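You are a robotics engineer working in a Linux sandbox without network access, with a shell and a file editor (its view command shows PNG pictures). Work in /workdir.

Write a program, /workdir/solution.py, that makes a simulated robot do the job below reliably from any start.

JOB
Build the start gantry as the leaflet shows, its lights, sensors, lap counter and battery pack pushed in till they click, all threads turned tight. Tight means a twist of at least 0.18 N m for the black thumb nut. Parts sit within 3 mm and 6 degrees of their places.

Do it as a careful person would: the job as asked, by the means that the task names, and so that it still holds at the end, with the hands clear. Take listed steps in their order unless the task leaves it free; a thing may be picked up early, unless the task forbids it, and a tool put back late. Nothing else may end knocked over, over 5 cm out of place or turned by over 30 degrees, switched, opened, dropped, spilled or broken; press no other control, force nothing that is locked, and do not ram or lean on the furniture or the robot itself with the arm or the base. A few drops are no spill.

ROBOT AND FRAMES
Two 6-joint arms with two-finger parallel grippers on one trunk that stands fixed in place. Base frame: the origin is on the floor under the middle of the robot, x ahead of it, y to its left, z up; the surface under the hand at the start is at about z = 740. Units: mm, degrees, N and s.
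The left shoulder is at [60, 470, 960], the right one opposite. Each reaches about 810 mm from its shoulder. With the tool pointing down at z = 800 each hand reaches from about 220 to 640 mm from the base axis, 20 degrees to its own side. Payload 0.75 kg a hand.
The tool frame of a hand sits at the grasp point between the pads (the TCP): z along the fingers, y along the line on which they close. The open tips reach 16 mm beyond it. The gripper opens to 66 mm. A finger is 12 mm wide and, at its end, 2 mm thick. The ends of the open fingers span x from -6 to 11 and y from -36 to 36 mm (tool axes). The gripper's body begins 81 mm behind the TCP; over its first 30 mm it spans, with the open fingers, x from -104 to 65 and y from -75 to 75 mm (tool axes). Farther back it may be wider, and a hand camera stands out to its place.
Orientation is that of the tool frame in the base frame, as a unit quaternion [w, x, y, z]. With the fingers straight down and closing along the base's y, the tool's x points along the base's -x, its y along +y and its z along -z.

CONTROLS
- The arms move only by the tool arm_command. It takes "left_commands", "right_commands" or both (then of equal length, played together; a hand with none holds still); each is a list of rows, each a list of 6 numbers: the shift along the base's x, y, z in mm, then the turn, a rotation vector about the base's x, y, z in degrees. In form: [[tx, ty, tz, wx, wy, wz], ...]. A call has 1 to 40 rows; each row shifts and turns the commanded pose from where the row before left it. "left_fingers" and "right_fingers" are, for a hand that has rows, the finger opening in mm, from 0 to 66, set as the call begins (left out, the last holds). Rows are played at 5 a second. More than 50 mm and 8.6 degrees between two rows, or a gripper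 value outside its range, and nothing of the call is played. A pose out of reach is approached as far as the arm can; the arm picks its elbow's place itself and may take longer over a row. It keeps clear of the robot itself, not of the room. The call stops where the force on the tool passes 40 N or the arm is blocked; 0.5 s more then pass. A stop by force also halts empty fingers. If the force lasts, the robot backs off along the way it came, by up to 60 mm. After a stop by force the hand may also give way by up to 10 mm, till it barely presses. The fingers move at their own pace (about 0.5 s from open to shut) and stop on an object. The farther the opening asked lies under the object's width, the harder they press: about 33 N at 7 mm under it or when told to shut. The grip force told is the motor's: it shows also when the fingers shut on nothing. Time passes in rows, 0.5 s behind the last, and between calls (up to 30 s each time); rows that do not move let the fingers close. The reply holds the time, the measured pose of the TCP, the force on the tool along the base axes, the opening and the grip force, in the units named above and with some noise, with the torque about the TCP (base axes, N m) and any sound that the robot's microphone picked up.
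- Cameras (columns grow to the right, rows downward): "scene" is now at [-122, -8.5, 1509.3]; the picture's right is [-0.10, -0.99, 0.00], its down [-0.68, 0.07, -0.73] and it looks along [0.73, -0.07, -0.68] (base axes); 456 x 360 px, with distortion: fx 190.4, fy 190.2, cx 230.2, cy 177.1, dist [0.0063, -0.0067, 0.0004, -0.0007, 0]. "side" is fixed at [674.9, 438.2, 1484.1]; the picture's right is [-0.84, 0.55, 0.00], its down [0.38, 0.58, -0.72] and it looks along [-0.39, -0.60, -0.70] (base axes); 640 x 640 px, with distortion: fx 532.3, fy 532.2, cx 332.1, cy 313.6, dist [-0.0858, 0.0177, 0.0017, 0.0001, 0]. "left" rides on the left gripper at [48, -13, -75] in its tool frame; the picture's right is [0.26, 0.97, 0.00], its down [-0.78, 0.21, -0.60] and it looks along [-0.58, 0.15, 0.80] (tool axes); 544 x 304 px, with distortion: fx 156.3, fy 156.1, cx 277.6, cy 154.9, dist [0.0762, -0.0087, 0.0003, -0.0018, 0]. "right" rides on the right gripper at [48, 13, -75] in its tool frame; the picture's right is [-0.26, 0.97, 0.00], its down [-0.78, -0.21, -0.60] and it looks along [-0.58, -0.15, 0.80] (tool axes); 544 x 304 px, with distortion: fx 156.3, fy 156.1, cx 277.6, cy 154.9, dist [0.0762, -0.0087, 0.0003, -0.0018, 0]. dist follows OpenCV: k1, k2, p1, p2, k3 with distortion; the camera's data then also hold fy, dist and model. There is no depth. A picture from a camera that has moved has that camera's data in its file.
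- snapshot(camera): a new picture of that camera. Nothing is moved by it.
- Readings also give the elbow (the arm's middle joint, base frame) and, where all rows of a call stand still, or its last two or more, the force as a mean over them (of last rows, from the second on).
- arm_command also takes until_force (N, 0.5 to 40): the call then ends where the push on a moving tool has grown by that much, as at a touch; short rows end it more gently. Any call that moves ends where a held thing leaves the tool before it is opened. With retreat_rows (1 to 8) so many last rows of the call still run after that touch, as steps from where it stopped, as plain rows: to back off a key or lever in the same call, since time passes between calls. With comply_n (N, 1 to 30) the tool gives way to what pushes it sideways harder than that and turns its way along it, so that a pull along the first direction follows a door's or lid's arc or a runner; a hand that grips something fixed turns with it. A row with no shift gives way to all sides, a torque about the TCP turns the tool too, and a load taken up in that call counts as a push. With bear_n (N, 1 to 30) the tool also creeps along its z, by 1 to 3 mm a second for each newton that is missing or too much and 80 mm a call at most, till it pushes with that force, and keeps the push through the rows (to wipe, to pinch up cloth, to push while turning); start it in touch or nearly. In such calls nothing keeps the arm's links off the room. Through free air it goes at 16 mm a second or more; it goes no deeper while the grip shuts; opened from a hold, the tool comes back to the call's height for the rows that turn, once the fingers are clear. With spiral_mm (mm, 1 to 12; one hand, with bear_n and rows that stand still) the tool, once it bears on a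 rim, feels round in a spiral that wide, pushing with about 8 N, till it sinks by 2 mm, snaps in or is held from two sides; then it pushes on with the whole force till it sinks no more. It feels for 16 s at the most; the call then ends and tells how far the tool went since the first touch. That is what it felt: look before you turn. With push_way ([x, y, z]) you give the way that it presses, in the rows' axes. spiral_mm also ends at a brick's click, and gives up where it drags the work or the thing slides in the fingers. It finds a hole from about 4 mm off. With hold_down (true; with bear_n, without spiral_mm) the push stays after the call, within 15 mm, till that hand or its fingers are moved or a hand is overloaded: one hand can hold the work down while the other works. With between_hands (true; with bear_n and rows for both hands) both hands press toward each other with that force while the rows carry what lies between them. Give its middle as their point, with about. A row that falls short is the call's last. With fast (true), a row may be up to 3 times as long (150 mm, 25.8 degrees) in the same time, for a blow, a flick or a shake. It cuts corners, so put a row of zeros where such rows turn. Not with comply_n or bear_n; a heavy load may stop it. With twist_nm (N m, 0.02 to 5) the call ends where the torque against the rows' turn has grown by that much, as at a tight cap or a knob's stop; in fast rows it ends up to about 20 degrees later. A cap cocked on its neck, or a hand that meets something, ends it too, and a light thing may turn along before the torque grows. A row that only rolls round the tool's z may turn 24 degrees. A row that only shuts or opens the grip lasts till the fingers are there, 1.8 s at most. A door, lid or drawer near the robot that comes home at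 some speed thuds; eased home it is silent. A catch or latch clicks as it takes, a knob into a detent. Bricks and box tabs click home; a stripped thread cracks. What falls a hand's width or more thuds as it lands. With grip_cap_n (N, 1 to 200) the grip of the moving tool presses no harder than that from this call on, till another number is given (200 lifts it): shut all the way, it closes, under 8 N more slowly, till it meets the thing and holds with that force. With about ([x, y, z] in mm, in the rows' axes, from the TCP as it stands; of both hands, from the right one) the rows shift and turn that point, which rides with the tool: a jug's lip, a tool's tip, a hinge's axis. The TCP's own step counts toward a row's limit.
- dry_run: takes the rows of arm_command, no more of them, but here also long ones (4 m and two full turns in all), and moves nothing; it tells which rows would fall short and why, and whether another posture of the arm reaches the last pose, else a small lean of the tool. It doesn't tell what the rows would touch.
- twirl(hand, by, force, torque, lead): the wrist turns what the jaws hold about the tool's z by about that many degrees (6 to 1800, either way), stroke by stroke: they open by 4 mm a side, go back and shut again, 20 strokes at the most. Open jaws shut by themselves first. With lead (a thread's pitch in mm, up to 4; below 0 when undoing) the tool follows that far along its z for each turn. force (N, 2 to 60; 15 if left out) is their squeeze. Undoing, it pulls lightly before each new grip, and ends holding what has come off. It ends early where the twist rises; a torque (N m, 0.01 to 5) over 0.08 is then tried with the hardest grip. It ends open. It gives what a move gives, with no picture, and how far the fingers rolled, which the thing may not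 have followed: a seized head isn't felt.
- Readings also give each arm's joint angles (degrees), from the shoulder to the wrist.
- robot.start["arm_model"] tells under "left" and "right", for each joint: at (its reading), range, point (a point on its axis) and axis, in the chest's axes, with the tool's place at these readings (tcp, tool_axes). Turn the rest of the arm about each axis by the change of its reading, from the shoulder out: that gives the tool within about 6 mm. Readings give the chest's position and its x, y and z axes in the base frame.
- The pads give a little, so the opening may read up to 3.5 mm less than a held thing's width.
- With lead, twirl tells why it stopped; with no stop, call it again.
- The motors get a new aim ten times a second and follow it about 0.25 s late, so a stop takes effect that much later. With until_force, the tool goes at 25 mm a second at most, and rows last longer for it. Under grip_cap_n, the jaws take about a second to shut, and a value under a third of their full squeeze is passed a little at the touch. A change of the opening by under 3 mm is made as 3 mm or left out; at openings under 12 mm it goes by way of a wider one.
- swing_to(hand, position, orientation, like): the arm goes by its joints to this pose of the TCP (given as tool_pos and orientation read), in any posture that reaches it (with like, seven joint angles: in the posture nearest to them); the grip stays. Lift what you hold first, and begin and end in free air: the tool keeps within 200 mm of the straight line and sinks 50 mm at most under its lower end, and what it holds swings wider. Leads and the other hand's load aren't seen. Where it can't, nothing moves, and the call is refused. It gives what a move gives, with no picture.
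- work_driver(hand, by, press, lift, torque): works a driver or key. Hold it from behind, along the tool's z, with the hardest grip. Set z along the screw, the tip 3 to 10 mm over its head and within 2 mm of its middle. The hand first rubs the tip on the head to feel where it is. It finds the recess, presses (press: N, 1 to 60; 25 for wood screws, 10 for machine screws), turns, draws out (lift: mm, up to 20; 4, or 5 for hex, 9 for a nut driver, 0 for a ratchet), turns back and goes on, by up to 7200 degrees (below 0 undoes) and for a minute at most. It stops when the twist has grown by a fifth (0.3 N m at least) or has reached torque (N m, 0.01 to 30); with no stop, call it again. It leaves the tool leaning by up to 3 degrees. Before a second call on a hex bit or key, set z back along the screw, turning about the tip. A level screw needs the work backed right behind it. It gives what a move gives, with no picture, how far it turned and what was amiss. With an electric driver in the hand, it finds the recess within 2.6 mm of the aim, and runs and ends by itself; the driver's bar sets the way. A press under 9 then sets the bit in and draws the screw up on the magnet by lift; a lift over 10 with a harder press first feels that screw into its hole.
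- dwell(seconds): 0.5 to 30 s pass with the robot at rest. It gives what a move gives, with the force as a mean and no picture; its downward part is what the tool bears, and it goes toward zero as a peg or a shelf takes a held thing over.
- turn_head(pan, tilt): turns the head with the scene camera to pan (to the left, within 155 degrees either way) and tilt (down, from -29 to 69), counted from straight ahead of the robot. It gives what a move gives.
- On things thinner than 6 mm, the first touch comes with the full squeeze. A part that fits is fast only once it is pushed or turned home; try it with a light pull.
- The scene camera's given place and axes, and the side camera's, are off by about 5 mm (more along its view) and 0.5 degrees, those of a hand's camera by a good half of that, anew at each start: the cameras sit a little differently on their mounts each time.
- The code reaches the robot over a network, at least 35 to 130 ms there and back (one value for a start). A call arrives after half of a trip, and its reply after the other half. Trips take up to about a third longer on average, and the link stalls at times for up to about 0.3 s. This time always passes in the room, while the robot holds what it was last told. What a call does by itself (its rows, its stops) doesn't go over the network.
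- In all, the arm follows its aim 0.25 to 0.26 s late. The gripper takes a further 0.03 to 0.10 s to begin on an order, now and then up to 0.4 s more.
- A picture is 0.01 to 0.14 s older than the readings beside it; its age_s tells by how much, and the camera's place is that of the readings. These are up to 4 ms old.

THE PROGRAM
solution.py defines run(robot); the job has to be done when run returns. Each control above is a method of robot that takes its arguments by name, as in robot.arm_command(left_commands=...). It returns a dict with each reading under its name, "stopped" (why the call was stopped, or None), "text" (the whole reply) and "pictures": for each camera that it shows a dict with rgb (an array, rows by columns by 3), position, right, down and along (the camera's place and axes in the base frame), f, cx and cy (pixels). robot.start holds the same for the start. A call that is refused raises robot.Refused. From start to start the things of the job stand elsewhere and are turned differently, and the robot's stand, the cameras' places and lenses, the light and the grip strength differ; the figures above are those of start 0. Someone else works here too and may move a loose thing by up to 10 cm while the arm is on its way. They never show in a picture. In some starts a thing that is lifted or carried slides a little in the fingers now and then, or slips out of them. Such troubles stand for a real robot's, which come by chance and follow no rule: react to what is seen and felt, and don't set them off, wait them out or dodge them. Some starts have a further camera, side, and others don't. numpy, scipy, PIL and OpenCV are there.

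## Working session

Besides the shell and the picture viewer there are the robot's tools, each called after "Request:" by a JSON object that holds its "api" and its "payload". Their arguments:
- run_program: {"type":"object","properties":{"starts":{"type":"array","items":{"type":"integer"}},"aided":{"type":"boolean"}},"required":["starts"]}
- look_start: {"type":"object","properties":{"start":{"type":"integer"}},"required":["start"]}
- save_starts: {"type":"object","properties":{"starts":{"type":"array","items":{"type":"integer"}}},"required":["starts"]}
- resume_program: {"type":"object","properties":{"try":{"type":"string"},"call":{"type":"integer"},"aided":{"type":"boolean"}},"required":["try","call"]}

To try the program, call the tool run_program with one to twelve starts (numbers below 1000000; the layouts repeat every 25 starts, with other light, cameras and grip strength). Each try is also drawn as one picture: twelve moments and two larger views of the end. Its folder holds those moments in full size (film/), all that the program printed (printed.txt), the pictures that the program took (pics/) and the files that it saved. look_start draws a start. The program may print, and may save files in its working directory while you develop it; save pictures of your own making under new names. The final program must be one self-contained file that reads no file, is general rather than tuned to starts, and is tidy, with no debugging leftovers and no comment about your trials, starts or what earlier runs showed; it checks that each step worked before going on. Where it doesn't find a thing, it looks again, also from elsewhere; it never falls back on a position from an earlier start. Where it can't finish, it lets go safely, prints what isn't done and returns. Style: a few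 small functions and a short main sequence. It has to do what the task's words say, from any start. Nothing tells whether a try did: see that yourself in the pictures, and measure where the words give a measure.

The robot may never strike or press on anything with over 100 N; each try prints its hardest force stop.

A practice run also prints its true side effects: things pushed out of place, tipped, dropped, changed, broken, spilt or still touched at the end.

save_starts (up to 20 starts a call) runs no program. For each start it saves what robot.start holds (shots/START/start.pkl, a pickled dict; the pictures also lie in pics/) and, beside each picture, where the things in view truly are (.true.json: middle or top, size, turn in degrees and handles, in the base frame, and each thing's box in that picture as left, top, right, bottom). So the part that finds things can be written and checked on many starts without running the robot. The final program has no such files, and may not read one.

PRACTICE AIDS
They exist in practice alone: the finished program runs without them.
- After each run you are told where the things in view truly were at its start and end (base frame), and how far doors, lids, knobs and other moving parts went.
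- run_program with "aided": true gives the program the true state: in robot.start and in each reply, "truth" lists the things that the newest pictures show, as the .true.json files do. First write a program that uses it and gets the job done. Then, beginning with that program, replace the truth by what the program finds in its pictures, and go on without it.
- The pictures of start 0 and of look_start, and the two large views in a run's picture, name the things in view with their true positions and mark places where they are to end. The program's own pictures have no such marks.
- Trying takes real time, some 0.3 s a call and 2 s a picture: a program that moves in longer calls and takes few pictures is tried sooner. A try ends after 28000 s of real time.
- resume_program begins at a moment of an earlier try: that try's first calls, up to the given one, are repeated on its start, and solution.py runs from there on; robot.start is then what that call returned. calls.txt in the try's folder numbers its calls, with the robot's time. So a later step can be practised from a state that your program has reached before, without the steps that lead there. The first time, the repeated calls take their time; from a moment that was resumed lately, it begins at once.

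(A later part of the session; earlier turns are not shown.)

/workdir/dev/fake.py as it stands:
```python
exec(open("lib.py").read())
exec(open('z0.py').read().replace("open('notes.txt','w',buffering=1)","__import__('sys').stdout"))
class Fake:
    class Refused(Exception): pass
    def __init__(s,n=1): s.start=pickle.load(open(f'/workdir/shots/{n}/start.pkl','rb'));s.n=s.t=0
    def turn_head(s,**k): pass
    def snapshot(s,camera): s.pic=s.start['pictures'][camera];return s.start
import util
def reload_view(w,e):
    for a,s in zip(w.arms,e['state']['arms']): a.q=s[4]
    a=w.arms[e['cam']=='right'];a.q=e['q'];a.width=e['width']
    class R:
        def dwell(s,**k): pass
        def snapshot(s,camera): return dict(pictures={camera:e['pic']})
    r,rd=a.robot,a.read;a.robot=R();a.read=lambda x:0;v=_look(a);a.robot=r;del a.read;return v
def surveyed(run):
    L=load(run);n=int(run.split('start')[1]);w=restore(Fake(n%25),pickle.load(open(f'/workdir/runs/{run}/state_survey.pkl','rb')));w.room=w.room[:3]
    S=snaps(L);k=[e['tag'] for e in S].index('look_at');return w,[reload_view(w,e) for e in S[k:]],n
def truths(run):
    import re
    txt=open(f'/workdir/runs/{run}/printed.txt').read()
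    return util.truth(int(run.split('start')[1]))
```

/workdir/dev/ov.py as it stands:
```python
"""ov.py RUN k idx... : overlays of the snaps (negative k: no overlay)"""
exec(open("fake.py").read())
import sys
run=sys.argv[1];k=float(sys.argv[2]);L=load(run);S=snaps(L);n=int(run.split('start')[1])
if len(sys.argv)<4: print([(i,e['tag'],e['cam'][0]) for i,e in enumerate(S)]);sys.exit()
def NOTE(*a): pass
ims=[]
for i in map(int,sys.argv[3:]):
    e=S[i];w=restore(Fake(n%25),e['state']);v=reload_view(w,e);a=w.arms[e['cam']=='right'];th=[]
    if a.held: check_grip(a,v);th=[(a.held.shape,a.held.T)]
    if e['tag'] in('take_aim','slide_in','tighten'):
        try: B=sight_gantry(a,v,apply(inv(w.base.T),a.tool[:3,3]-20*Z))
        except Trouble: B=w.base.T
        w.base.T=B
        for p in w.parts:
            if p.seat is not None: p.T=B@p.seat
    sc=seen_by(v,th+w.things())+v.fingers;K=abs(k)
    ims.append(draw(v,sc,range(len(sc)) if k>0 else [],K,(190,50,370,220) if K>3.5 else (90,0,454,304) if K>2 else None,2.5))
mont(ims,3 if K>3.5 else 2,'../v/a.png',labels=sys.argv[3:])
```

Request:
{"api": "run_program", "payload": {"starts": [184,186,193,185,188,190,192,195,196,197], "aided": true}}

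```text
start 184: the program ran to its end; ended at 1633 s after 740 calls; force stops 0; side effects: none; picture: runs/032_start184/film.png
truly, at the start (base frame, mm): gantry beam middle [299.0, -25.0, 748.0], turned 107.0 degrees; gantry post middle [536.0, 128.0, 793.0], turned -111.0 degrees; gantry post middle [523.0, 224.0, 793.0], turned -64.0 degrees; black thumb nut middle [405.0, 276.0, 747.0], turned 62.0 degrees; black thumb nut middle [448.0, 206.0, 747.0], turned -87.0 degrees; lane sensor middle [329.0, -240.0, 750.0], turned -177.0 degrees; lane sensor middle [455.0, -399.0, 754.0], turned -41.0 degrees; red start light middle [373.0, -445.0, 752.0], turned -178.0 degrees; yellow start light middle [298.0, -446.0, 752.0], turned 178.0 degrees; green start light middle [353.0, -478.0, 752.0], turned -83.0 degrees; lap counter middle [243.0, -265.0, 749.0], turned 91.0 degrees; battery pack middle [475.0, -327.0, 751.0], turned -33.0 degrees; leaflet middle [622.0, -338.0, 873.0], turned -90.0 degrees; start line base middle [435.0, -65.0, 753.0], turned -90.0 degrees
truly, at the end (base frame, mm): gantry beam middle [461.0, -64.0, 834.0], turned -90.0 degrees; gantry post middle [460.0, -215.0, 799.0], turned -90.0 degrees; gantry post middle [460.0, 85.0, 799.0], turned -90.0 degrees; black thumb nut middle [461.0, 86.0, 849.0], turned 118.0 degrees; black thumb nut middle [460.0, -215.0, 855.0], turned 76.0 degrees; lane sensor middle [461.0, -152.0, 839.0], turned -178.0 degrees; lane sensor middle [461.0, 24.0, 839.0], turned -164.0 degrees; red start light middle [461.0, -24.0, 851.0], turned 134.0 degrees; yellow start light middle [461.0, -64.0, 851.0], turned -125.0 degrees; green start light middle [461.0, -104.0, 851.0],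 turned 102.0 degrees; lap counter middle [402.0, 75.0, 770.0], turned -90.0 degrees; battery pack middle [403.0, -213.0, 770.0], turned 90.0 degrees; leaflet middle [627.0, -339.0, 873.0], turned -90.0 degrees
truly, parts that move: pedal bin lid turns from 0 (shut) to 94 (open) degrees: -0 at the start, -0 to -0 on the way, -0 at the end

start 186: the program ran to its end; ended at 2193 s after 997 calls; force stops 8, the hardest at 44 N; side effects: none; picture: runs/032_start186/film.png
truly, at the start (base frame, mm): gantry beam middle [291.0, -157.0, 748.0], turned -108.0 degrees; gantry post middle [318.0, 93.0, 793.0], turned -117.0 degrees; gantry post middle [321.0, 194.0, 793.0], turned -57.0 degrees; black thumb nut middle [267.0, 176.0, 747.0], turned -117.0 degrees; black thumb nut middle [451.0, 185.0, 747.0], turned 147.0 degrees; lane sensor middle [572.0, -78.0, 750.0], turned -91.0 degrees; lane sensor middle [496.0, -432.0, 750.0], turned 74.0 degrees; red start light middle [316.0, -471.0, 752.0], turned 72.0 degrees; yellow start light middle [255.0, -381.0, 752.0], turned 80.0 degrees; green start light middle [344.0, -518.0, 752.0], turned -54.0 degrees; lap counter middle [485.0, -334.0, 751.0], turned -164.0 degrees; battery pack middle [426.0, -515.0, 749.0], turned -39.0 degrees; start line base middle [435.0, -115.0, 753.0], turned -90.0 degrees; leaflet middle [637.0, -334.0, 873.0], turned -89.0 degrees
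truly, at the end (base frame, mm): gantry beam middle [460.0, -114.0, 834.0], turned -90.0 degrees; gantry post middle [460.0, -265.0, 799.0], turned 90.0 degrees; gantry post middle [460.0, 35.0, 799.0], turned -90.0 degrees; black thumb nut middle [460.0, 35.0, 855.0], turned -7.0 degrees; black thumb nut middle [460.0, -265.0, 855.0], turned 64.0 degrees; lane sensor middle [460.0, -26.0, 839.0], turned 52.0 degrees; lane sensor middle [461.0, -202.0, 839.0], turned -179.0 degrees; red start light middle [460.0, -74.0, 851.0], turned -175.0 degrees; yellow start light middle [460.0, -114.0, 851.0], turned 152.0 degrees; green start light middle [486.0, -174.0, 758.0], turned 75.0 degrees; lap counter middle [402.0, 25.0, 770.0], turned -90.0 degrees; battery pack middle [403.0, -263.0, 770.0], turned 90.0 degrees; leaflet middle [638.0, -335.0, 873.0], turned -89.0 degrees
truly, parts that move: pedal bin lid turns from 0 (shut) to 94 (open) degrees: -0 at the start, -0 to -0 on the way, -0 at the end
** FAILED 9 stopped in row 15 (right hand): the force on the tool passed its limit at 43 N 1635.7

start 193: the program ran to its end; ended at 728 s after 301 calls; force stops 3, the hardest at 40 N; side effects: none; picture: runs/032_start193/film.png
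truly, at the start (base frame, mm): gantry beam middle [343.0, -59.0, 748.0], turned -90.0 degrees; gantry post middle [295.0, 46.0, 793.0], turned -119.0 degrees; gantry post middle [401.0, 181.0, 793.0], turned -103.0 degrees; black thumb nut middle [584.0, 148.0, 747.0], turned -108.0 degrees; black thumb nut middle [475.0, 268.0, 747.0], turned 168.0 degrees; lane sensor middle [249.0, -452.0, 750.0], turned -110.0 degrees; lane sensor middle [455.0, -441.0, 750.0], turned 107.0 degrees; red start light middle [280.0, -326.0, 752.0], turned 175.0 degrees; yellow start light middle [402.0, -481.0, 752.0], turned -94.0 degrees; green start light middle [373.0, -429.0, 752.0], turned -119.0 degrees; lap counter middle [481.0, -333.0, 751.0], turned -49.0 degrees; battery pack middle [267.0, -202.0, 749.0], turned 129.0 degrees; start line base middle [435.0, -65.0, 753.0], turned -90.0 degrees; leaflet middle [629.0, -255.0, 873.0], turned -90.0 degrees
truly, at the end (base frame, mm): gantry beam middle [337.0, -55.0, 748.0], turned -90.0 degrees; gantry post middle [326.0, 236.0, 751.0], turned -120.0 degrees; gantry post middle [460.0, 27.0, 765.0], turned 90.0 degrees; black thumb nut middle [584.0, 148.0, 747.0], turned -108.0 degrees; black thumb nut middle [475.0, 268.0, 747.0], turned 168.0 degrees; lane sensor middle [249.0, -452.0, 750.0], turned -110.0 degrees; lane sensor middle [455.0, -441.0, 750.0], turned 107.0 degrees; red start light middle [280.0, -326.0, 752.0], turned 175.0 degrees; yellow start light middle [402.0, -481.0, 752.0], turned -94.0 degrees; green start light middle [373.0, -429.0, 752.0], turned -119.0 degrees; lap counter middle [481.0, -333.0, 751.0], turned -49.0 degrees; battery pack middle [267.0, -202.0, 749.0], turned 129.0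 degrees
truly, parts that move: pedal bin lid turns from 0 (shut) to 94 (open) degrees: -0 at the start, -0 to -0 on the way, -0 at the end
** FAILED 0 the left arm is held back 693.3

start 185: the program ran to its end; ended at 2625 s after 1123 calls; force stops 0; side effects: none; picture: runs/032_start185/film.png
truly, at the start (base frame, mm): gantry beam middle [267.0, -69.0, 748.0], turned -78.0 degrees; gantry post middle [526.0, 142.0, 793.0], turned -131.0 degrees; gantry post middle [330.0, 219.0, 793.0], turned -84.0 degrees; black thumb nut middle [300.0, 133.0, 747.0], turned 50.0 degrees; black thumb nut middle [620.0, 195.0, 747.0], turned 46.0 degrees; lane sensor middle [483.0, -404.0, 750.0], turned -21.0 degrees; lane sensor middle [399.0, -449.0, 750.0], turned 64.0 degrees; red start light middle [270.0, -449.0, 752.0], turned 163.0 degrees; yellow start light middle [350.0, -484.0, 752.0], turned -165.0 degrees; green start light middle [243.0, -315.0, 752.0], turned -160.0 degrees; lap counter middle [481.0, -331.0, 751.0], turned 151.0 degrees; battery pack middle [476.0, -481.0, 749.0], turned 93.0 degrees; start line base middle [435.0, -65.0, 753.0], turned -90.0 degrees; leaflet middle [626.0, -285.0, 873.0], turned -90.0 degrees
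truly, at the end (base frame, mm): gantry beam middle [460.0, -64.0, 834.0], turned -90.0 degrees; gantry post middle [460.0, -215.0, 799.0], turned 90.0 degrees; gantry post middle [460.0, 85.0, 799.0], turned 0.0 degrees; black thumb nut middle [460.0, 85.0, 855.0], turned -29.0 degrees; black thumb nut middle [460.0, -215.0, 855.0], turned -7.0 degrees; lane sensor middle [460.0, -152.0, 839.0], turned -168.0 degrees; lane sensor middle [460.0, 24.0, 839.0], turned -173.0 degrees; red start light middle [460.0, -24.0, 851.0], turned 32.0 degrees; yellow start light middle [465.0, -174.0, 758.0], turned -138.0 degrees; green start light middle [462.0, -140.0, 758.0], turned -79.0 degrees; lap counter middle [402.0, 75.0, 770.0], turned -89.0 degrees; battery pack middle [402.0, -213.0, 770.0], turned -91.0 degrees; leaflet middle [626.0, -285.0, 873.0], turned -90.0 degrees
truly, parts that move: pedal bin lid turns from 0 (shut) to 94 (open) degrees: -0 at the start, -0 to -0 on the way, -0 at the end
** FAILED 8 the yellow light is out of reach 2066.0
** FAILED 9 there is no free way 2213.7

start 188: the program ran to its end; ended at 2541 s after 1174 calls; force stops 0; side effects: none; picture: runs/032_start188/film.png
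truly, at the start (base frame, mm): gantry beam middle [268.0, -1.0, 748.0], turned 93.0 degrees; gantry post middle [373.0, 149.0, 793.0], turned -89.0 degrees; gantry post middle [531.0, 275.0, 793.0], turned -54.0 degrees; black thumb nut middle [357.0, 231.0, 747.0], turned 26.0 degrees; black thumb nut middle [489.0, 172.0, 747.0], turned -120.0 degrees; lane sensor middle [481.0, -376.0, 750.0], turned 32.0 degrees; lane sensor middle [496.0, -296.0, 750.0], turned 29.0 degrees; red start light middle [464.0, -449.0, 752.0], turned -17.0 degrees; yellow start light middle [388.0, -449.0, 752.0], turned -33.0 degrees; green start light middle [409.0, -292.0, 766.0], turned -106.0 degrees; lap counter middle [249.0, -418.0, 749.0], turned 84.0 degrees; battery pack middle [262.0, -224.0, 749.0], turned -4.0 degrees; leaflet middle [632.0, -293.0, 873.0], turned -91.0 degrees; start line base middle [435.0, -65.0, 753.0], turned -90.0 degrees
truly, at the end (base frame, mm): gantry beam middle [461.0, -64.0, 834.0], turned -90.0 degrees; gantry post middle [460.0, -214.0, 799.0], turned -90.0 degrees; gantry post middle [460.0, 86.0, 799.0], turned 90.0 degrees; black thumb nut middle [460.0, 86.0, 849.0], turned -113.0 degrees; black thumb nut middle [460.0, -214.0, 855.0], turned 166.0 degrees; lane sensor middle [428.0, -234.0, 756.0], turned -17.0 degrees; lane sensor middle [461.0, 24.0, 839.0], turned -129.0 degrees; red start light middle [461.0, -24.0, 851.0], turned 138.0 degrees; yellow start light middle [461.0, -64.0, 851.0], turned -19.0 degrees; green start light middle [461.0, -104.0, 851.0], turned 45.0 degrees; lap counter middle [402.0, 75.0, 770.0], turned -91.0 degrees; battery pack middle [402.0, -213.0, 770.0], turned 89.0 degrees; leaflet middle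 [632.0, -293.0, 873.0], turned -91.0 degrees
truly, parts that move: pedal bin lid turns from 0 (shut) to 94 (open) degrees: -0 at the start, -0 to -0 on the way, -0 at the end
** FAILED 6 there is no free way 1151.9

start 190: the program ran to its end; ended at 2197 s after 980 calls; force stops 1, the hardest at 40 N; side effects: none; picture: runs/032_start190/film.png
truly, at the start (base frame, mm): gantry beam middle [309.0, -46.0, 748.0], turned -88.0 degrees; gantry post middle [528.0, 166.0, 793.0], turned -125.0 degrees; gantry post middle [352.0, 173.0, 793.0], turned -103.0 degrees; black thumb nut middle [401.0, 161.0, 747.0], turned 39.0 degrees; black thumb nut middle [286.0, 187.0, 747.0], turned -6.0 degrees; lane sensor middle [426.0, -541.0, 750.0], turned -151.0 degrees; lane sensor middle [250.0, 19.0, 750.0], turned -107.0 degrees; red start light middle [379.0, -433.0, 752.0], turned -118.0 degrees; yellow start light middle [402.0, -488.0, 752.0], turned 2.0 degrees; green start light middle [491.0, -452.0, 752.0], turned -104.0 degrees; lap counter middle [469.0, -375.0, 752.0], turned 137.0 degrees; battery pack middle [244.0, -288.0, 749.0], turned -50.0 degrees; start line base middle [435.0, -65.0, 753.0], turned -90.0 degrees; leaflet middle [632.0, -289.0, 873.0], turned -90.0 degrees
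truly, at the end (base frame, mm): gantry beam middle [461.0, -64.0, 834.0], turned -90.0 degrees; gantry post middle [460.0, -214.0, 799.0], turned -90.0 degrees; gantry post middle [460.0, 86.0, 799.0], turned -180.0 degrees; black thumb nut middle [460.0, 86.0, 855.0], turned -31.0 degrees; black thumb nut middle [460.0, -214.0, 855.0], turned -58.0 degrees; lane sensor middle [461.0, -152.0, 839.0], turned 29.0 degrees; lane sensor middle [461.0, 24.0, 839.0], turned -24.0 degrees; red start light middle [461.0, -24.0, 851.0], turned -118.0 degrees; yellow start light middle [461.0, -64.0, 851.0], turned 104.0 degrees; green start light middle [461.0, -104.0, 851.0], turned 149.0 degrees; lap counter middle [402.0, 75.0, 770.0], turned -89.0 degrees; battery pack middle [403.0, -213.0, 770.0], turned 90.0 degrees; leaflet middle [632.0, -289.0, 873.0], turned -90.0 degrees
truly, parts that move: pedal bin lid turns from 0 (shut) to 94 (open) degrees: -0 at the start, -0 to -0 on the way, -0 at the end

start 192: the program ran to its end; ended at 2603 s after 1209 calls; force stops 0; side effects: none; picture: runs/032_start192/film.png
truly, at the start (base frame, mm): gantry beam middle [294.0, -25.0, 748.0], turned 86.0 degrees; gantry post middle [493.0, 144.0, 793.0], turned -64.0 degrees; gantry post middle [535.0, 251.0, 793.0], turned -57.0 degrees; black thumb nut middle [429.0, 199.0, 747.0], turned -14.0 degrees; black thumb nut middle [379.0, 262.0, 747.0], turned 45.0 degrees; lane sensor middle [254.0, -466.0, 750.0], turned -13.0 degrees; lane sensor middle [385.0, -505.0, 750.0], turned 89.0 degrees; red start light middle [502.0, -355.0, 752.0], turned 165.0 degrees; yellow start light middle [310.0, -234.0, 752.0], turned -92.0 degrees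; green start light middle [232.0, -405.0, 752.0], turned 152.0 degrees; lap counter middle [251.0, -308.0, 749.0], turned -91.0 degrees; battery pack middle [481.0, -270.0, 749.0], turned -133.0 degrees; start line base middle [435.0, -65.0, 753.0], turned -90.0 degrees; leaflet middle [635.0, -307.0, 873.0], turned -89.0 degrees
truly, at the end (base frame, mm): gantry beam middle [461.0, -64.0, 834.0], turned -90.0 degrees; gantry post middle [460.0, 85.0, 799.0], turned -90.0 degrees; gantry post middle [461.0, -215.0, 799.0], turned 0.0 degrees; black thumb nut middle [461.0, -215.0, 855.0], turned -7.0 degrees; black thumb nut middle [460.0, 85.0, 855.0], turned -111.0 degrees; lane sensor middle [461.0, -152.0, 839.0], turned 162.0 degrees; lane sensor middle [461.0, 24.0, 839.0], turned -167.0 degrees; red start light middle [461.0, -24.0, 851.0], turned 166.0 degrees; yellow start light middle [461.0, -64.0, 851.0], turned -49.0 degrees; green start light middle [432.0, -196.0, 766.0], turned 154.0 degrees; lap counter middle [402.0, 75.0, 770.0], turned -90.0 degrees; battery pack middle [403.0, -213.0, 770.0], turned 89.0 degrees; leaflet middle [635.0, -307.0, 873.0], turned -89.0 degrees
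truly, parts that move: pedal bin lid turns from 0 (shut) to 94 (open) degrees: -0 at the start, -0 to -0 on the way, -0 at the end
** FAILED 9 there is no free way 1976.8

start 195: the program ran to its end; ended at 2383 s after 1036 calls; force stops 0; side effects: none; picture: runs/032_start195/film.png
truly, at the start (base frame, mm): gantry beam middle [327.0, -112.0, 748.0], turned -78.0 degrees; gantry post middle [469.0, 126.0, 793.0], turned -100.0 degrees; gantry post middle [540.0, 101.0, 793.0], turned -108.0 degrees; black thumb nut middle [560.0, 268.0, 747.0], turned 87.0 degrees; black thumb nut middle [438.0, 173.0, 747.0], turned 139.0 degrees; lane sensor middle [389.0, -513.0, 750.0], turned -95.0 degrees; lane sensor middle [461.0, -436.0, 754.0], turned 102.0 degrees; red start light middle [506.0, -499.0, 752.0], turned -77.0 degrees; yellow start light middle [460.0, -307.0, 752.0], turned 115.0 degrees; green start light middle [535.0, -357.0, 752.0], turned -89.0 degrees; lap counter middle [308.0, -361.0, 749.0], turned 69.0 degrees; battery pack middle [536.0, -406.0, 749.0], turned -39.0 degrees; start line base middle [485.0, -115.0, 753.0], turned -90.0 degrees; leaflet middle [685.0, -327.0, 873.0], turned -90.0 degrees
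truly, at the end (base frame, mm): gantry beam middle [511.0, -114.0, 834.0], turned -90.0 degrees; gantry post middle [510.0, -265.0, 799.0], turned -180.0 degrees; gantry post middle [510.0, 35.0, 799.0], turned -180.0 degrees; black thumb nut middle [510.0, 35.0, 855.0], turned 57.0 degrees; black thumb nut middle [510.0, -264.0, 849.0], turned -114.0 degrees; lane sensor middle [511.0, -202.0, 839.0], turned 18.0 degrees; lane sensor middle [511.0, -26.0, 839.0], turned 160.0 degrees; red start light middle [511.0, -74.0, 851.0], turned -123.0 degrees; yellow start light middle [511.0, -114.0, 851.0], turned 148.0 degrees; green start light middle [511.0, -154.0, 851.0], turned 49.0 degrees; lap counter middle [452.0, 25.0, 770.0], turned -91.0 degrees; battery pack middle [452.0, -263.0, 770.0], turned 90.0 degrees
truly, parts that move: pedal bin lid turns from 0 (shut) to 94 (open) degrees: -0 at the start, -0 to -0 on the way, -0 at the end

start 196: the program ran to its end; ended at 1920 s after 880 calls; force stops 0; side effects: none; picture: runs/032_start196/film.png
truly, at the start (base frame, mm): gantry beam middle [288.0, 60.0, 748.0], turned -82.0 degrees; gantry post middle [567.0, 173.0, 793.0], turned -117.0 degrees; gantry post middle [531.0, 247.0, 793.0], turned -99.0 degrees; black thumb nut middle [429.0, 275.0, 747.0], turned -11.0 degrees; black thumb nut middle [287.0, 302.0, 747.0], turned 118.0 degrees; lane sensor middle [459.0, -392.0, 750.0], turned -60.0 degrees; lane sensor middle [502.0, -326.0, 750.0], turned 160.0 degrees; red start light middle [362.0, -439.0, 752.0], turned -78.0 degrees; yellow start light middle [242.0, -269.0, 752.0], turned 5.0 degrees; green start light middle [329.0, -464.0, 752.0], turned -1.0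 degrees; lap counter middle [421.0, -424.0, 752.0], turned 103.0 degrees; battery pack middle [250.0, -405.0, 749.0], turned 171.0 degrees; leaflet middle [607.0, -238.0, 873.0], turned -90.0 degrees; start line base middle [435.0, -65.0, 753.0], turned -90.0 degrees
truly, at the end (base frame, mm): gantry beam middle [461.0, -64.0, 834.0], turned -90.0 degrees; gantry post middle [460.0, -214.0, 799.0], turned -180.0 degrees; gantry post middle [460.0, 86.0, 799.0], turned 90.0 degrees; black thumb nut middle [460.0, -214.0, 849.0], turned -128.0 degrees; black thumb nut middle [460.0, 86.0, 855.0], turned -44.0 degrees; lane sensor middle [461.0, -152.0, 839.0], turned 147.0 degrees; lane sensor middle [461.0, 24.0, 839.0], turned -78.0 degrees; red start light middle [461.0, -24.0, 851.0], turned -168.0 degrees; yellow start light middle [461.0, -64.0, 851.0], turned -41.0 degrees; green start light middle [461.0, -104.0, 851.0], turned -33.0 degrees; lap counter middle [402.0, 75.0, 770.0], turned -90.0 degrees; battery pack middle [402.0, -213.0, 770.0], turned 89.0 degrees; leaflet middle [610.0, -237.0, 873.0], turned -89.0 degrees
truly, parts that move: pedal bin lid turns from 0 (shut) to 94 (open) degrees: -0 at the start, -0 to -0 on the way, -0 at the end

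start 197: the program ran to its end; ended at 2888 s after 911 calls; force stops 0; side effects: none; picture: runs/032_start197/film.png
truly, at the start (base frame, mm): gantry beam middle [382.0, -98.0, 748.0], turned -94.0 degrees; gantry post middle [577.0, 41.0, 793.0], turned -125.0 degrees; gantry post middle [590.0, 183.0, 793.0], turned -99.0 degrees; black thumb nut middle [477.0, 210.0, 747.0], turned 84.0 degrees; black thumb nut middle [489.0, 125.0, 747.0], turned 97.0 degrees; lane sensor middle [308.0, -298.0, 750.0], turned -98.0 degrees; lane sensor middle [460.0, -319.0, 754.0], turned -160.0 degrees; red start light middle [493.0, -493.0, 752.0], turned 48.0 degrees; yellow start light middle [504.0, -444.0, 756.0], turned -31.0 degrees; green start light middle [298.0, -17.0, 752.0], turned 142.0 degrees; lap counter middle [388.0, -524.0, 749.0], turned -147.0 degrees; battery pack middle [298.0, -430.0, 749.0], turned -148.0 degrees; start line base middle [485.0, -115.0, 753.0], turned -90.0 degrees; leaflet middle [662.0, -315.0, 873.0], turned -91.0 degrees
truly, at the end (base frame, mm): gantry beam middle [382.0, -98.0, 748.0], turned -94.0 degrees; gantry post middle [575.0, -211.0, 786.0], turned -91.0 degrees; gantry post middle [510.0, 35.0, 799.0], turned -90.0 degrees; black thumb nut middle [477.0, 210.0, 747.0], turned 84.0 degrees; black thumb nut middle [489.0, 125.0, 747.0], turned 97.0 degrees; lane sensor middle [308.0, -298.0, 750.0], turned -98.0 degrees; lane sensor middle [287.0, -123.0, 749.0], turned 58.0 degrees; red start light middle [493.0, -493.0, 752.0], turned 48.0 degrees; yellow start light middle [504.0, -444.0, 756.0], turned -31.0 degrees; green start light middle [298.0, -17.0, 752.0], turned 142.0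 degrees; lap counter middle [388.0, -524.0, 749.0], turned -147.0 degrees; battery pack middle [298.0, -430.0, 749.0], turned -148.0 degrees; leaflet middle [664.0, -315.0, 873.0], turned -91.0 degrees
truly, parts that move: pedal bin lid turns from 0 (shut) to 94 (open) degrees: -0 at the start, -0 to -0 on the way, -0 at the end
** FAILED 1 the post is out of reach 2862.4
```

```bash
cd /workdir/runs; for r in 032_*; do echo "== $r"; grep '^\*\*' $r/notes.txt | grep -v "not where it was" | sed 's/\*\* //; s/TROUBLE //; s/\.0\b//g' | cut -c1-70 | uniq -c | sed 's/^ *1 //; s/^ *//' | tr '\n' ';' | sed 's/DROP/\nDROP/g' | cut -c1-300; echo; done
```

```text
== 032_start184

DROP beam [24, 0, 145];refound 15 5 0.95 [20, -2, 108] err 2 tilt 7/6;
DROP thumb nut [22, 173, 129];refound 27 5 1.19 [27, 259, 12] err 4 tilt 8/127;
DROP thumb nut [-24, 207, 79];refound 38 3 1.38 [-25, 209, 8] err 4 tilt 0/0;
DROP red light [62, -60, 161];refound 57 3 1.20 [80, -160, 12] err 5 tilt 94/94;
DROP yellow light [-13, -310, 179];refound 65 3 1.25 [-19, -385, 11] err 10 tilt 94/94;
DROP green light [21, -244, 134];refound 73 3 1.07 [78, -261, 11] err 7 tilt 97/94;
DROP lap counter [-111, 74, 65];refound 83 3 1.04 [-111, 75, 22] err 3 tilt 1/0;

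== 032_start185

DROP post [24, 152, 103];stopped in row 5 (left hand): the held thing left the tool; the comman;refound 1 4 0.94 [24, 150, 58] err 8 tilt 0/0;
DROP post [89, 210, 130];refound 12 3 0.92 [88, 212, 52] err 10 tilt 0/0;refound 16 4 0.99 [-121, 100, 11] err 4 tilt 90/90;
DROP thumb nut [-121, 185, 61];refound 33 3 1.27 [-122, 186, 7] err 5 tilt 0/0;
DROP thumb nut [-127, 59, 97];refound 44 3 1.18 [-129, 59, 8] err 5 tilt 0/0;
DROP lane sensor [19, 65, 168];there is no free way ;refound 88 17 0.80 [16, 68, 120] err 7 tilt 1/0;
DROP lane sensor [45, -322, 63];refound 110 3 1.26 [46, -324, 8] err 6 tilt 79/79;
DROP red light [-72, -387, 78];refound 118 3 1.24 [-33, -495, 11] err 7 tilt 94/94;
DROP yellow light [44, -123, 165];refound 126 4 0.98 [29, -111, 17] err 7 tilt 96/94;the yellow light is out of reach ;refound 130 5 1.00 [29, -111, 17] err 7 tilt 92/94;the yellow light is out of reach ;refound 135 4 0.89 [29, -111, 17] err 7 tilt 94/94;the yellow light is out of reach ;refound 139
DROP green light [11, -135, 184];refound 157 5 0.94 [27, -76, 16] err 7 tilt 94/94;7 there is no free way ;FAILED 9 there is no free way;
DROP lap counter [-60, -134, 115];refound 163 4 0.81 [-173, -183, 8] err 4 tilt 90/90;
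DROP battery pack [-45, -159, 168];refound 176 3 1.11 [-116, -139, 9] err 4 tilt 90/90;

== 032_start186
refound 1 3 1.24 [137, 37, 9] err 9 tilt 90/90;
DROP lane sensor [59, 48, 48];refound 5 3 1.22 [93, 33, 9] err 9 tilt 90/90;
DROP post [-102, 291, 96];refound 11 4 0.99 [-5, 295, 14] err 10 tilt 86/85;
DROP post [-84, 186, 95];refound 16 4 1.13 [-130, 111, 11] err 9 tilt 90/90;
DROP thumb nut [-137, 265, 100];refound 41 3 1.00 [-66, 232, 7] err 11 tilt 0/0;refound 50 3 1.18 [32, 304, 6] err 11 tilt 0/0;
DROP thumb nut [-53, 195, 39];refound 54 4 1.31 [-45, 188, 7] err 9 tilt 4/0;
DROP red light [-142, -3, 57];refound 74 3 1.09 [-136, -12, 13] err 11 tilt 94/94;
DROP yellow light [-49, -91, 145];refound 82 3 1.17 [-83, -80, 12] err 11 tilt 94/94;
DROP green light [46, -106, 170];refound 90 4 1.07 [47, -70, 18] err 10 tilt 92/94;2 stopped in row 15 (right hand): the force on the tool passed its limit;2 stopped in row 16 (right hand): the force on the tool passed its limit;3 stopped in row 15 (right hand): the force on the tool passed its limi
DROP lap counter [27, -192, 156];refound 95 3 1.06 [66, -339, 8] err 11 tilt 90/90;refound 105 3 1.20 [-6, -401, 9] err 11 tilt 90/90;not home 13.88;stopped in row 6 (right hand): the force on the tool passed its limit ;
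DROP battery pack [-40, -152, 188];refound 115 3 1.07 [-76, 7, 9] err 11 tilt 90/90;

== 032_start188

DROP post [-42, 198, 93];refound 1 3 1.17 [-18, 273, 11] err 7 tilt 90/90;
DROP post [38, 173, 100];
DROP beam [-63, 39, 148];refound 19 5 1.21 [-63, 37, 15] err 7 tilt 2/2;
DROP thumb nut [47, 188, 124];refound 31 3 0.99 [-31, 247, 13] err 6 tilt 90/90;
DROP thumb nut [24, 152, 143];refound 35 6 1.25 [34, 195, 3] err 8 tilt 0/180;
DROP lane sensor [73, -175, 125];refound 58 3 1.22 [68, -193, 9] err 8 tilt 79/79;
DROP lane sensor [-1, -158, 155];refound 66 4 1.23 [-1, -177, 13] err 6 tilt 60/62;7 there is no free way ;FAILED 6 there is no free way;
DROP red light [36, -4, 230];refound 71 21 1.06 [74, -294, 11] err 8 tilt 94/94;
DROP yellow light [-30, -377, 145];refound 99 20 1.22 [-30, -542, 11] err 7 tilt 94/94;
DROP green light [-5, -169, 165];refound 126 5 1.03 [-18, -199, 13] err 7 tilt 102/101;refound 134 3 1.21 [-118, 67, 12] err 7 tilt 94/94;
DROP lap counter [-60, 113, 65];refound 144 19 0.81 [-190, 91, 8] err 6 tilt 89/90;
DROP battery pack [-33, -148, 71];refound 168 6 1.13 [-126, -140, 13] err 7 tilt 90/90;

== 032_start190

DROP post [23, 183, 221];refound 7 3 1.06 [-16, 280, 11] err 5 tilt 90/90;refound 11 3 0.97 [-15, 280, 11] err 5 tilt 90/90;
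DROP beam [11, 7, 135];refound 23 4 1.07 [-27, 5, 28] err 7 tilt 1/1;
DROP thumb nut [-52, 176, 112];refound 34 4 0.99 [-53, 189, 13] err 6 tilt 90/90;
DROP lane sensor [-174, 94, 53];refound 51 3 1.26 [-139, 134, 10] err 6 tilt 90/90;
DROP lane sensor [25, -88, 161];refound 59 4 1.12 [-41, -114, 16] err 9 tilt 90/91;
DROP yellow light [73, -118, 157];refound 72 3 1.31 [39, -246, 12] err 11 tilt 94/94;
DROP green light [67, -181, 191];refound 82 5 1.20 [79, -313, 12] err 12 tilt 94/94;refound 90 3 1.15 [-118, 69, 12] err 6 tilt 94/94;
DROP lap counter [-61, -134, 104];refound 98 4 0.82 [-92, -94, 9] err 8 tilt 89/90;
DROP battery pack [-60, -178, 123];refound 111 4 1.12 [-81, -177, 8] err 9 tilt 90/90;not home 14.97;stopped in row 5 (right hand): the force on the tool passed its limit ;

== 032_start192

DROP post [87, 293, 119];refound 1 3 1.11 [150, 252, 12] err 19 tilt 90/90;
DROP post [26, 152, 103];refound 5 4 0.89 [24, 150, 58] err 22 tilt 0/0;refound 16 3 1.15 [154, 253, 11] err 22 tilt 90/90;refound 20 3 1.16 [154, 253, 10] err 22 tilt 90/90;refound 24 3 1.17 [154, 253, 10] err 22 tilt 90/90;refound 30 3 1.10 [-85, 58, 11] err 22 tilt 90/90;
DROP beam [-66, 27, 147];refound 40 4 1.19 [-66, 27, 13] err 22 tilt 2/2;
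DROP thumb nut [19, -135, 139];refound 60 4 0.97 [19, -135, 110] err 21 tilt 2/0;not home 1.30;not home 2.84;
DROP lane sensor [66, -190, 165];refound 78 3 0.87 [93, -191, 19] err 22 tilt 180/180;refound 82 3 0.92 [93, -191, 18] err 22 tilt 180/180;refound 86 3 0.92 [93, -191, 18] err 22 tilt 180/180;
DROP red light [20, -248, 195];refound 96 19 1.17 [22, -452, 13] err 21 tilt 94/94;
DROP yellow light [-12, -41, 137];refound 120 4 1.24 [-43, -32, 17] err 21 tilt 93/94;
DROP green light [-8, -136, 168];refound 129 4 1.10 [-1, -133, 26] err 22 tilt 27/28;7 there is no free way ;FAILED 9 there is no free way;
DROP lap counter [-20, 175, 65];refound 138 3 1.15 [-59, 205, 9] err 21 tilt 90/90;refound 144 3 0.97 [15, 332, 8] err 22 tilt 90/90;refound 150 3 0.98 [17, 331, 7] err 22 tilt 90/90;

== 032_start193

DROP post [23, 154, 103];refound 1 20 0.90 [24, 105, 27] err 4 tilt 111/111;
DROP post [19, 156, 169];refound 22 3 1.13 [18, 261, 11] err 5 tilt 90/90;stopped in row 4 (left hand): the force on the tool passed its limit a;stopped in row 3 (left hand): the force on the tool passed its limit a;refound 36 3 1.09 [-39, 315, 11] err 4 tilt 90/90;stopped in row 6 (left hand): the 

== 032_start195

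DROP post [17, 179, 110];refound 1 3 1.19 [-25, 257, 11] err 12 tilt 90/90;refound 5 3 1.15 [55, 269, 10] err 12 tilt 90/90;refound 15 3 1.01 [-24, 257, 11] err 12 tilt 90/90;refound 19 3 1.10 [-24, 257, 10] err 12 tilt 90/90;refound 23 3 1.13 [-24, 256, 11] err 11 tilt 90/90;
DROP thumb nut [-65, 270, 48];refound 46 6 1.25 [-36, 252, 1] err 13 tilt 0/180;
DROP lane sensor [22, -269, 154];refound 62 22 1.08 [97, -221, 18] err 3 tilt 126/127;
DROP lane sensor [86, -128, 122];refound 85 5 1.26 [26, -201, 10] err 4 tilt 90/90;
DROP red light [74, -282, 110];refound 101 4 1.12 [21, -266, 15] err 5 tilt 110/109;
DROP yellow light [-64, 62, 129];refound 114 4 1.22 [1, 34, 18] err 8 tilt 94/94;
DROP green light [16, -248, 165];refound 123 3 1.03 [84, -228, 12] err 3 tilt 94/94;
DROP battery pack [-30, -153, 109];refound 137 6 1.22 [-32, -77, 29] err 6 tilt 180/180;

== 032_start196

DROP post [41, 183, 97];refound 1 3 0.84 [43, 200, 52] err 9 tilt 0/0;
DROP post [-8, 121, 170];refound 11 4 1.14 [-31, 206, 13] err 9 tilt 94/94;
DROP thumb nut [-99, 20, 79];refound 37 6 1.29 [-125, 7, 3] err 9 tilt 0/180;
DROP lane sensor [65, -261, 73];refound 49 3 1.19 [66, -252, 10] err 5 tilt 90/90;
DROP lane sensor [25, -88, 151];refound 57 4 1.35 [-23, -61, 16] err 6 tilt 89/90;not home 3.17;not home 2.75;
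DROP yellow light [-44, -160, 103];refound 74 3 1.15 [-104, -184, 12] err 7 tilt 94/94;
DROP green light [-77, -383, 62];refound 82 3 1.17 [-1, -452, 11] err 5 tilt 95/94;
DROP lap counter [-5, -283, 81];refound 90 3 0.83 [50, -240, 9] err 5 tilt 89/90;
DROP battery pack [-33, -148, 71];refound 100 4 1.11 [-14, -146, 29] err 6 tilt 116/116;

== 032_start197

DROP post [60, -85, 108];there is no free way ;refound 49 21 0.72 [-304, -539, 11] err 602 tilt 90/35;the post is out of reach ;2 there is no free way ;refound 149 43 0.48 [113, -33, 11] err 72 tilt 90/41;the post is out of reach ;there is no free way ;refound 229 21 0.73 [-301, -538, 11] err 597 ti
```

```bash
cd /workdir/runs; for r in 032_*; do grep -A12 'DROP thumb' $r/notes.txt | grep -A0 'locate\|refound' | sed "s/^/${r:9} /" | awk '{if($0~/refound/){print prev; print $0} prev=$0}' | cut -c1-170; done; cd ../dev;  python3 ov.py 032_start188 -4 38 39 40 41 42 43
```

```text
184 --
184 ** refound 27 5 1.19 [27.0, 259.0, 12.0] err 4 tilt 8/127
184 --
184 ** refound 38 3 1.38 [-25.0, 209.0, 8.0] err 4 tilt 0/0
185 --
185 ** refound 33 3 1.27 [-122.0, 186.0, 7.0] err 5 tilt 0/0
185 --
185 ** refound 44 3 1.18 [-129.0, 59.0, 8.0] err 5 tilt 0/0
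186 --
186 ** refound 41 3 1.00 [-66.0, 232.0, 7.0] err 11 tilt 0/0
186 --
186 ** refound 54 4 1.31 [-45.0, 188.0, 7.0] err 9 tilt 4/0
188 --
188 ** refound 31 3 0.99 [-31.0, 247.0, 13.0] err 6 tilt 90/90
188 --
188 ** refound 35 6 1.25 [34.0, 195.0, 3.0] err 8 tilt 0/180
190 --
190 ** refound 34 4 0.99 [-53.0, 189.0, 13.0] err 6 tilt 90/90
192 --
192 ** refound 60 4 0.97 [19.0, -135.0, 110.0] err 21 tilt 2/0
195 --
195 ** refound 46 6 1.25 [-36.0, 252.0, 1.0] err 13 tilt 0/180
196 --
196 ** refound 37 6 1.29 [-125.0, 7.0, 3.0] err 9 tilt 0/180
```

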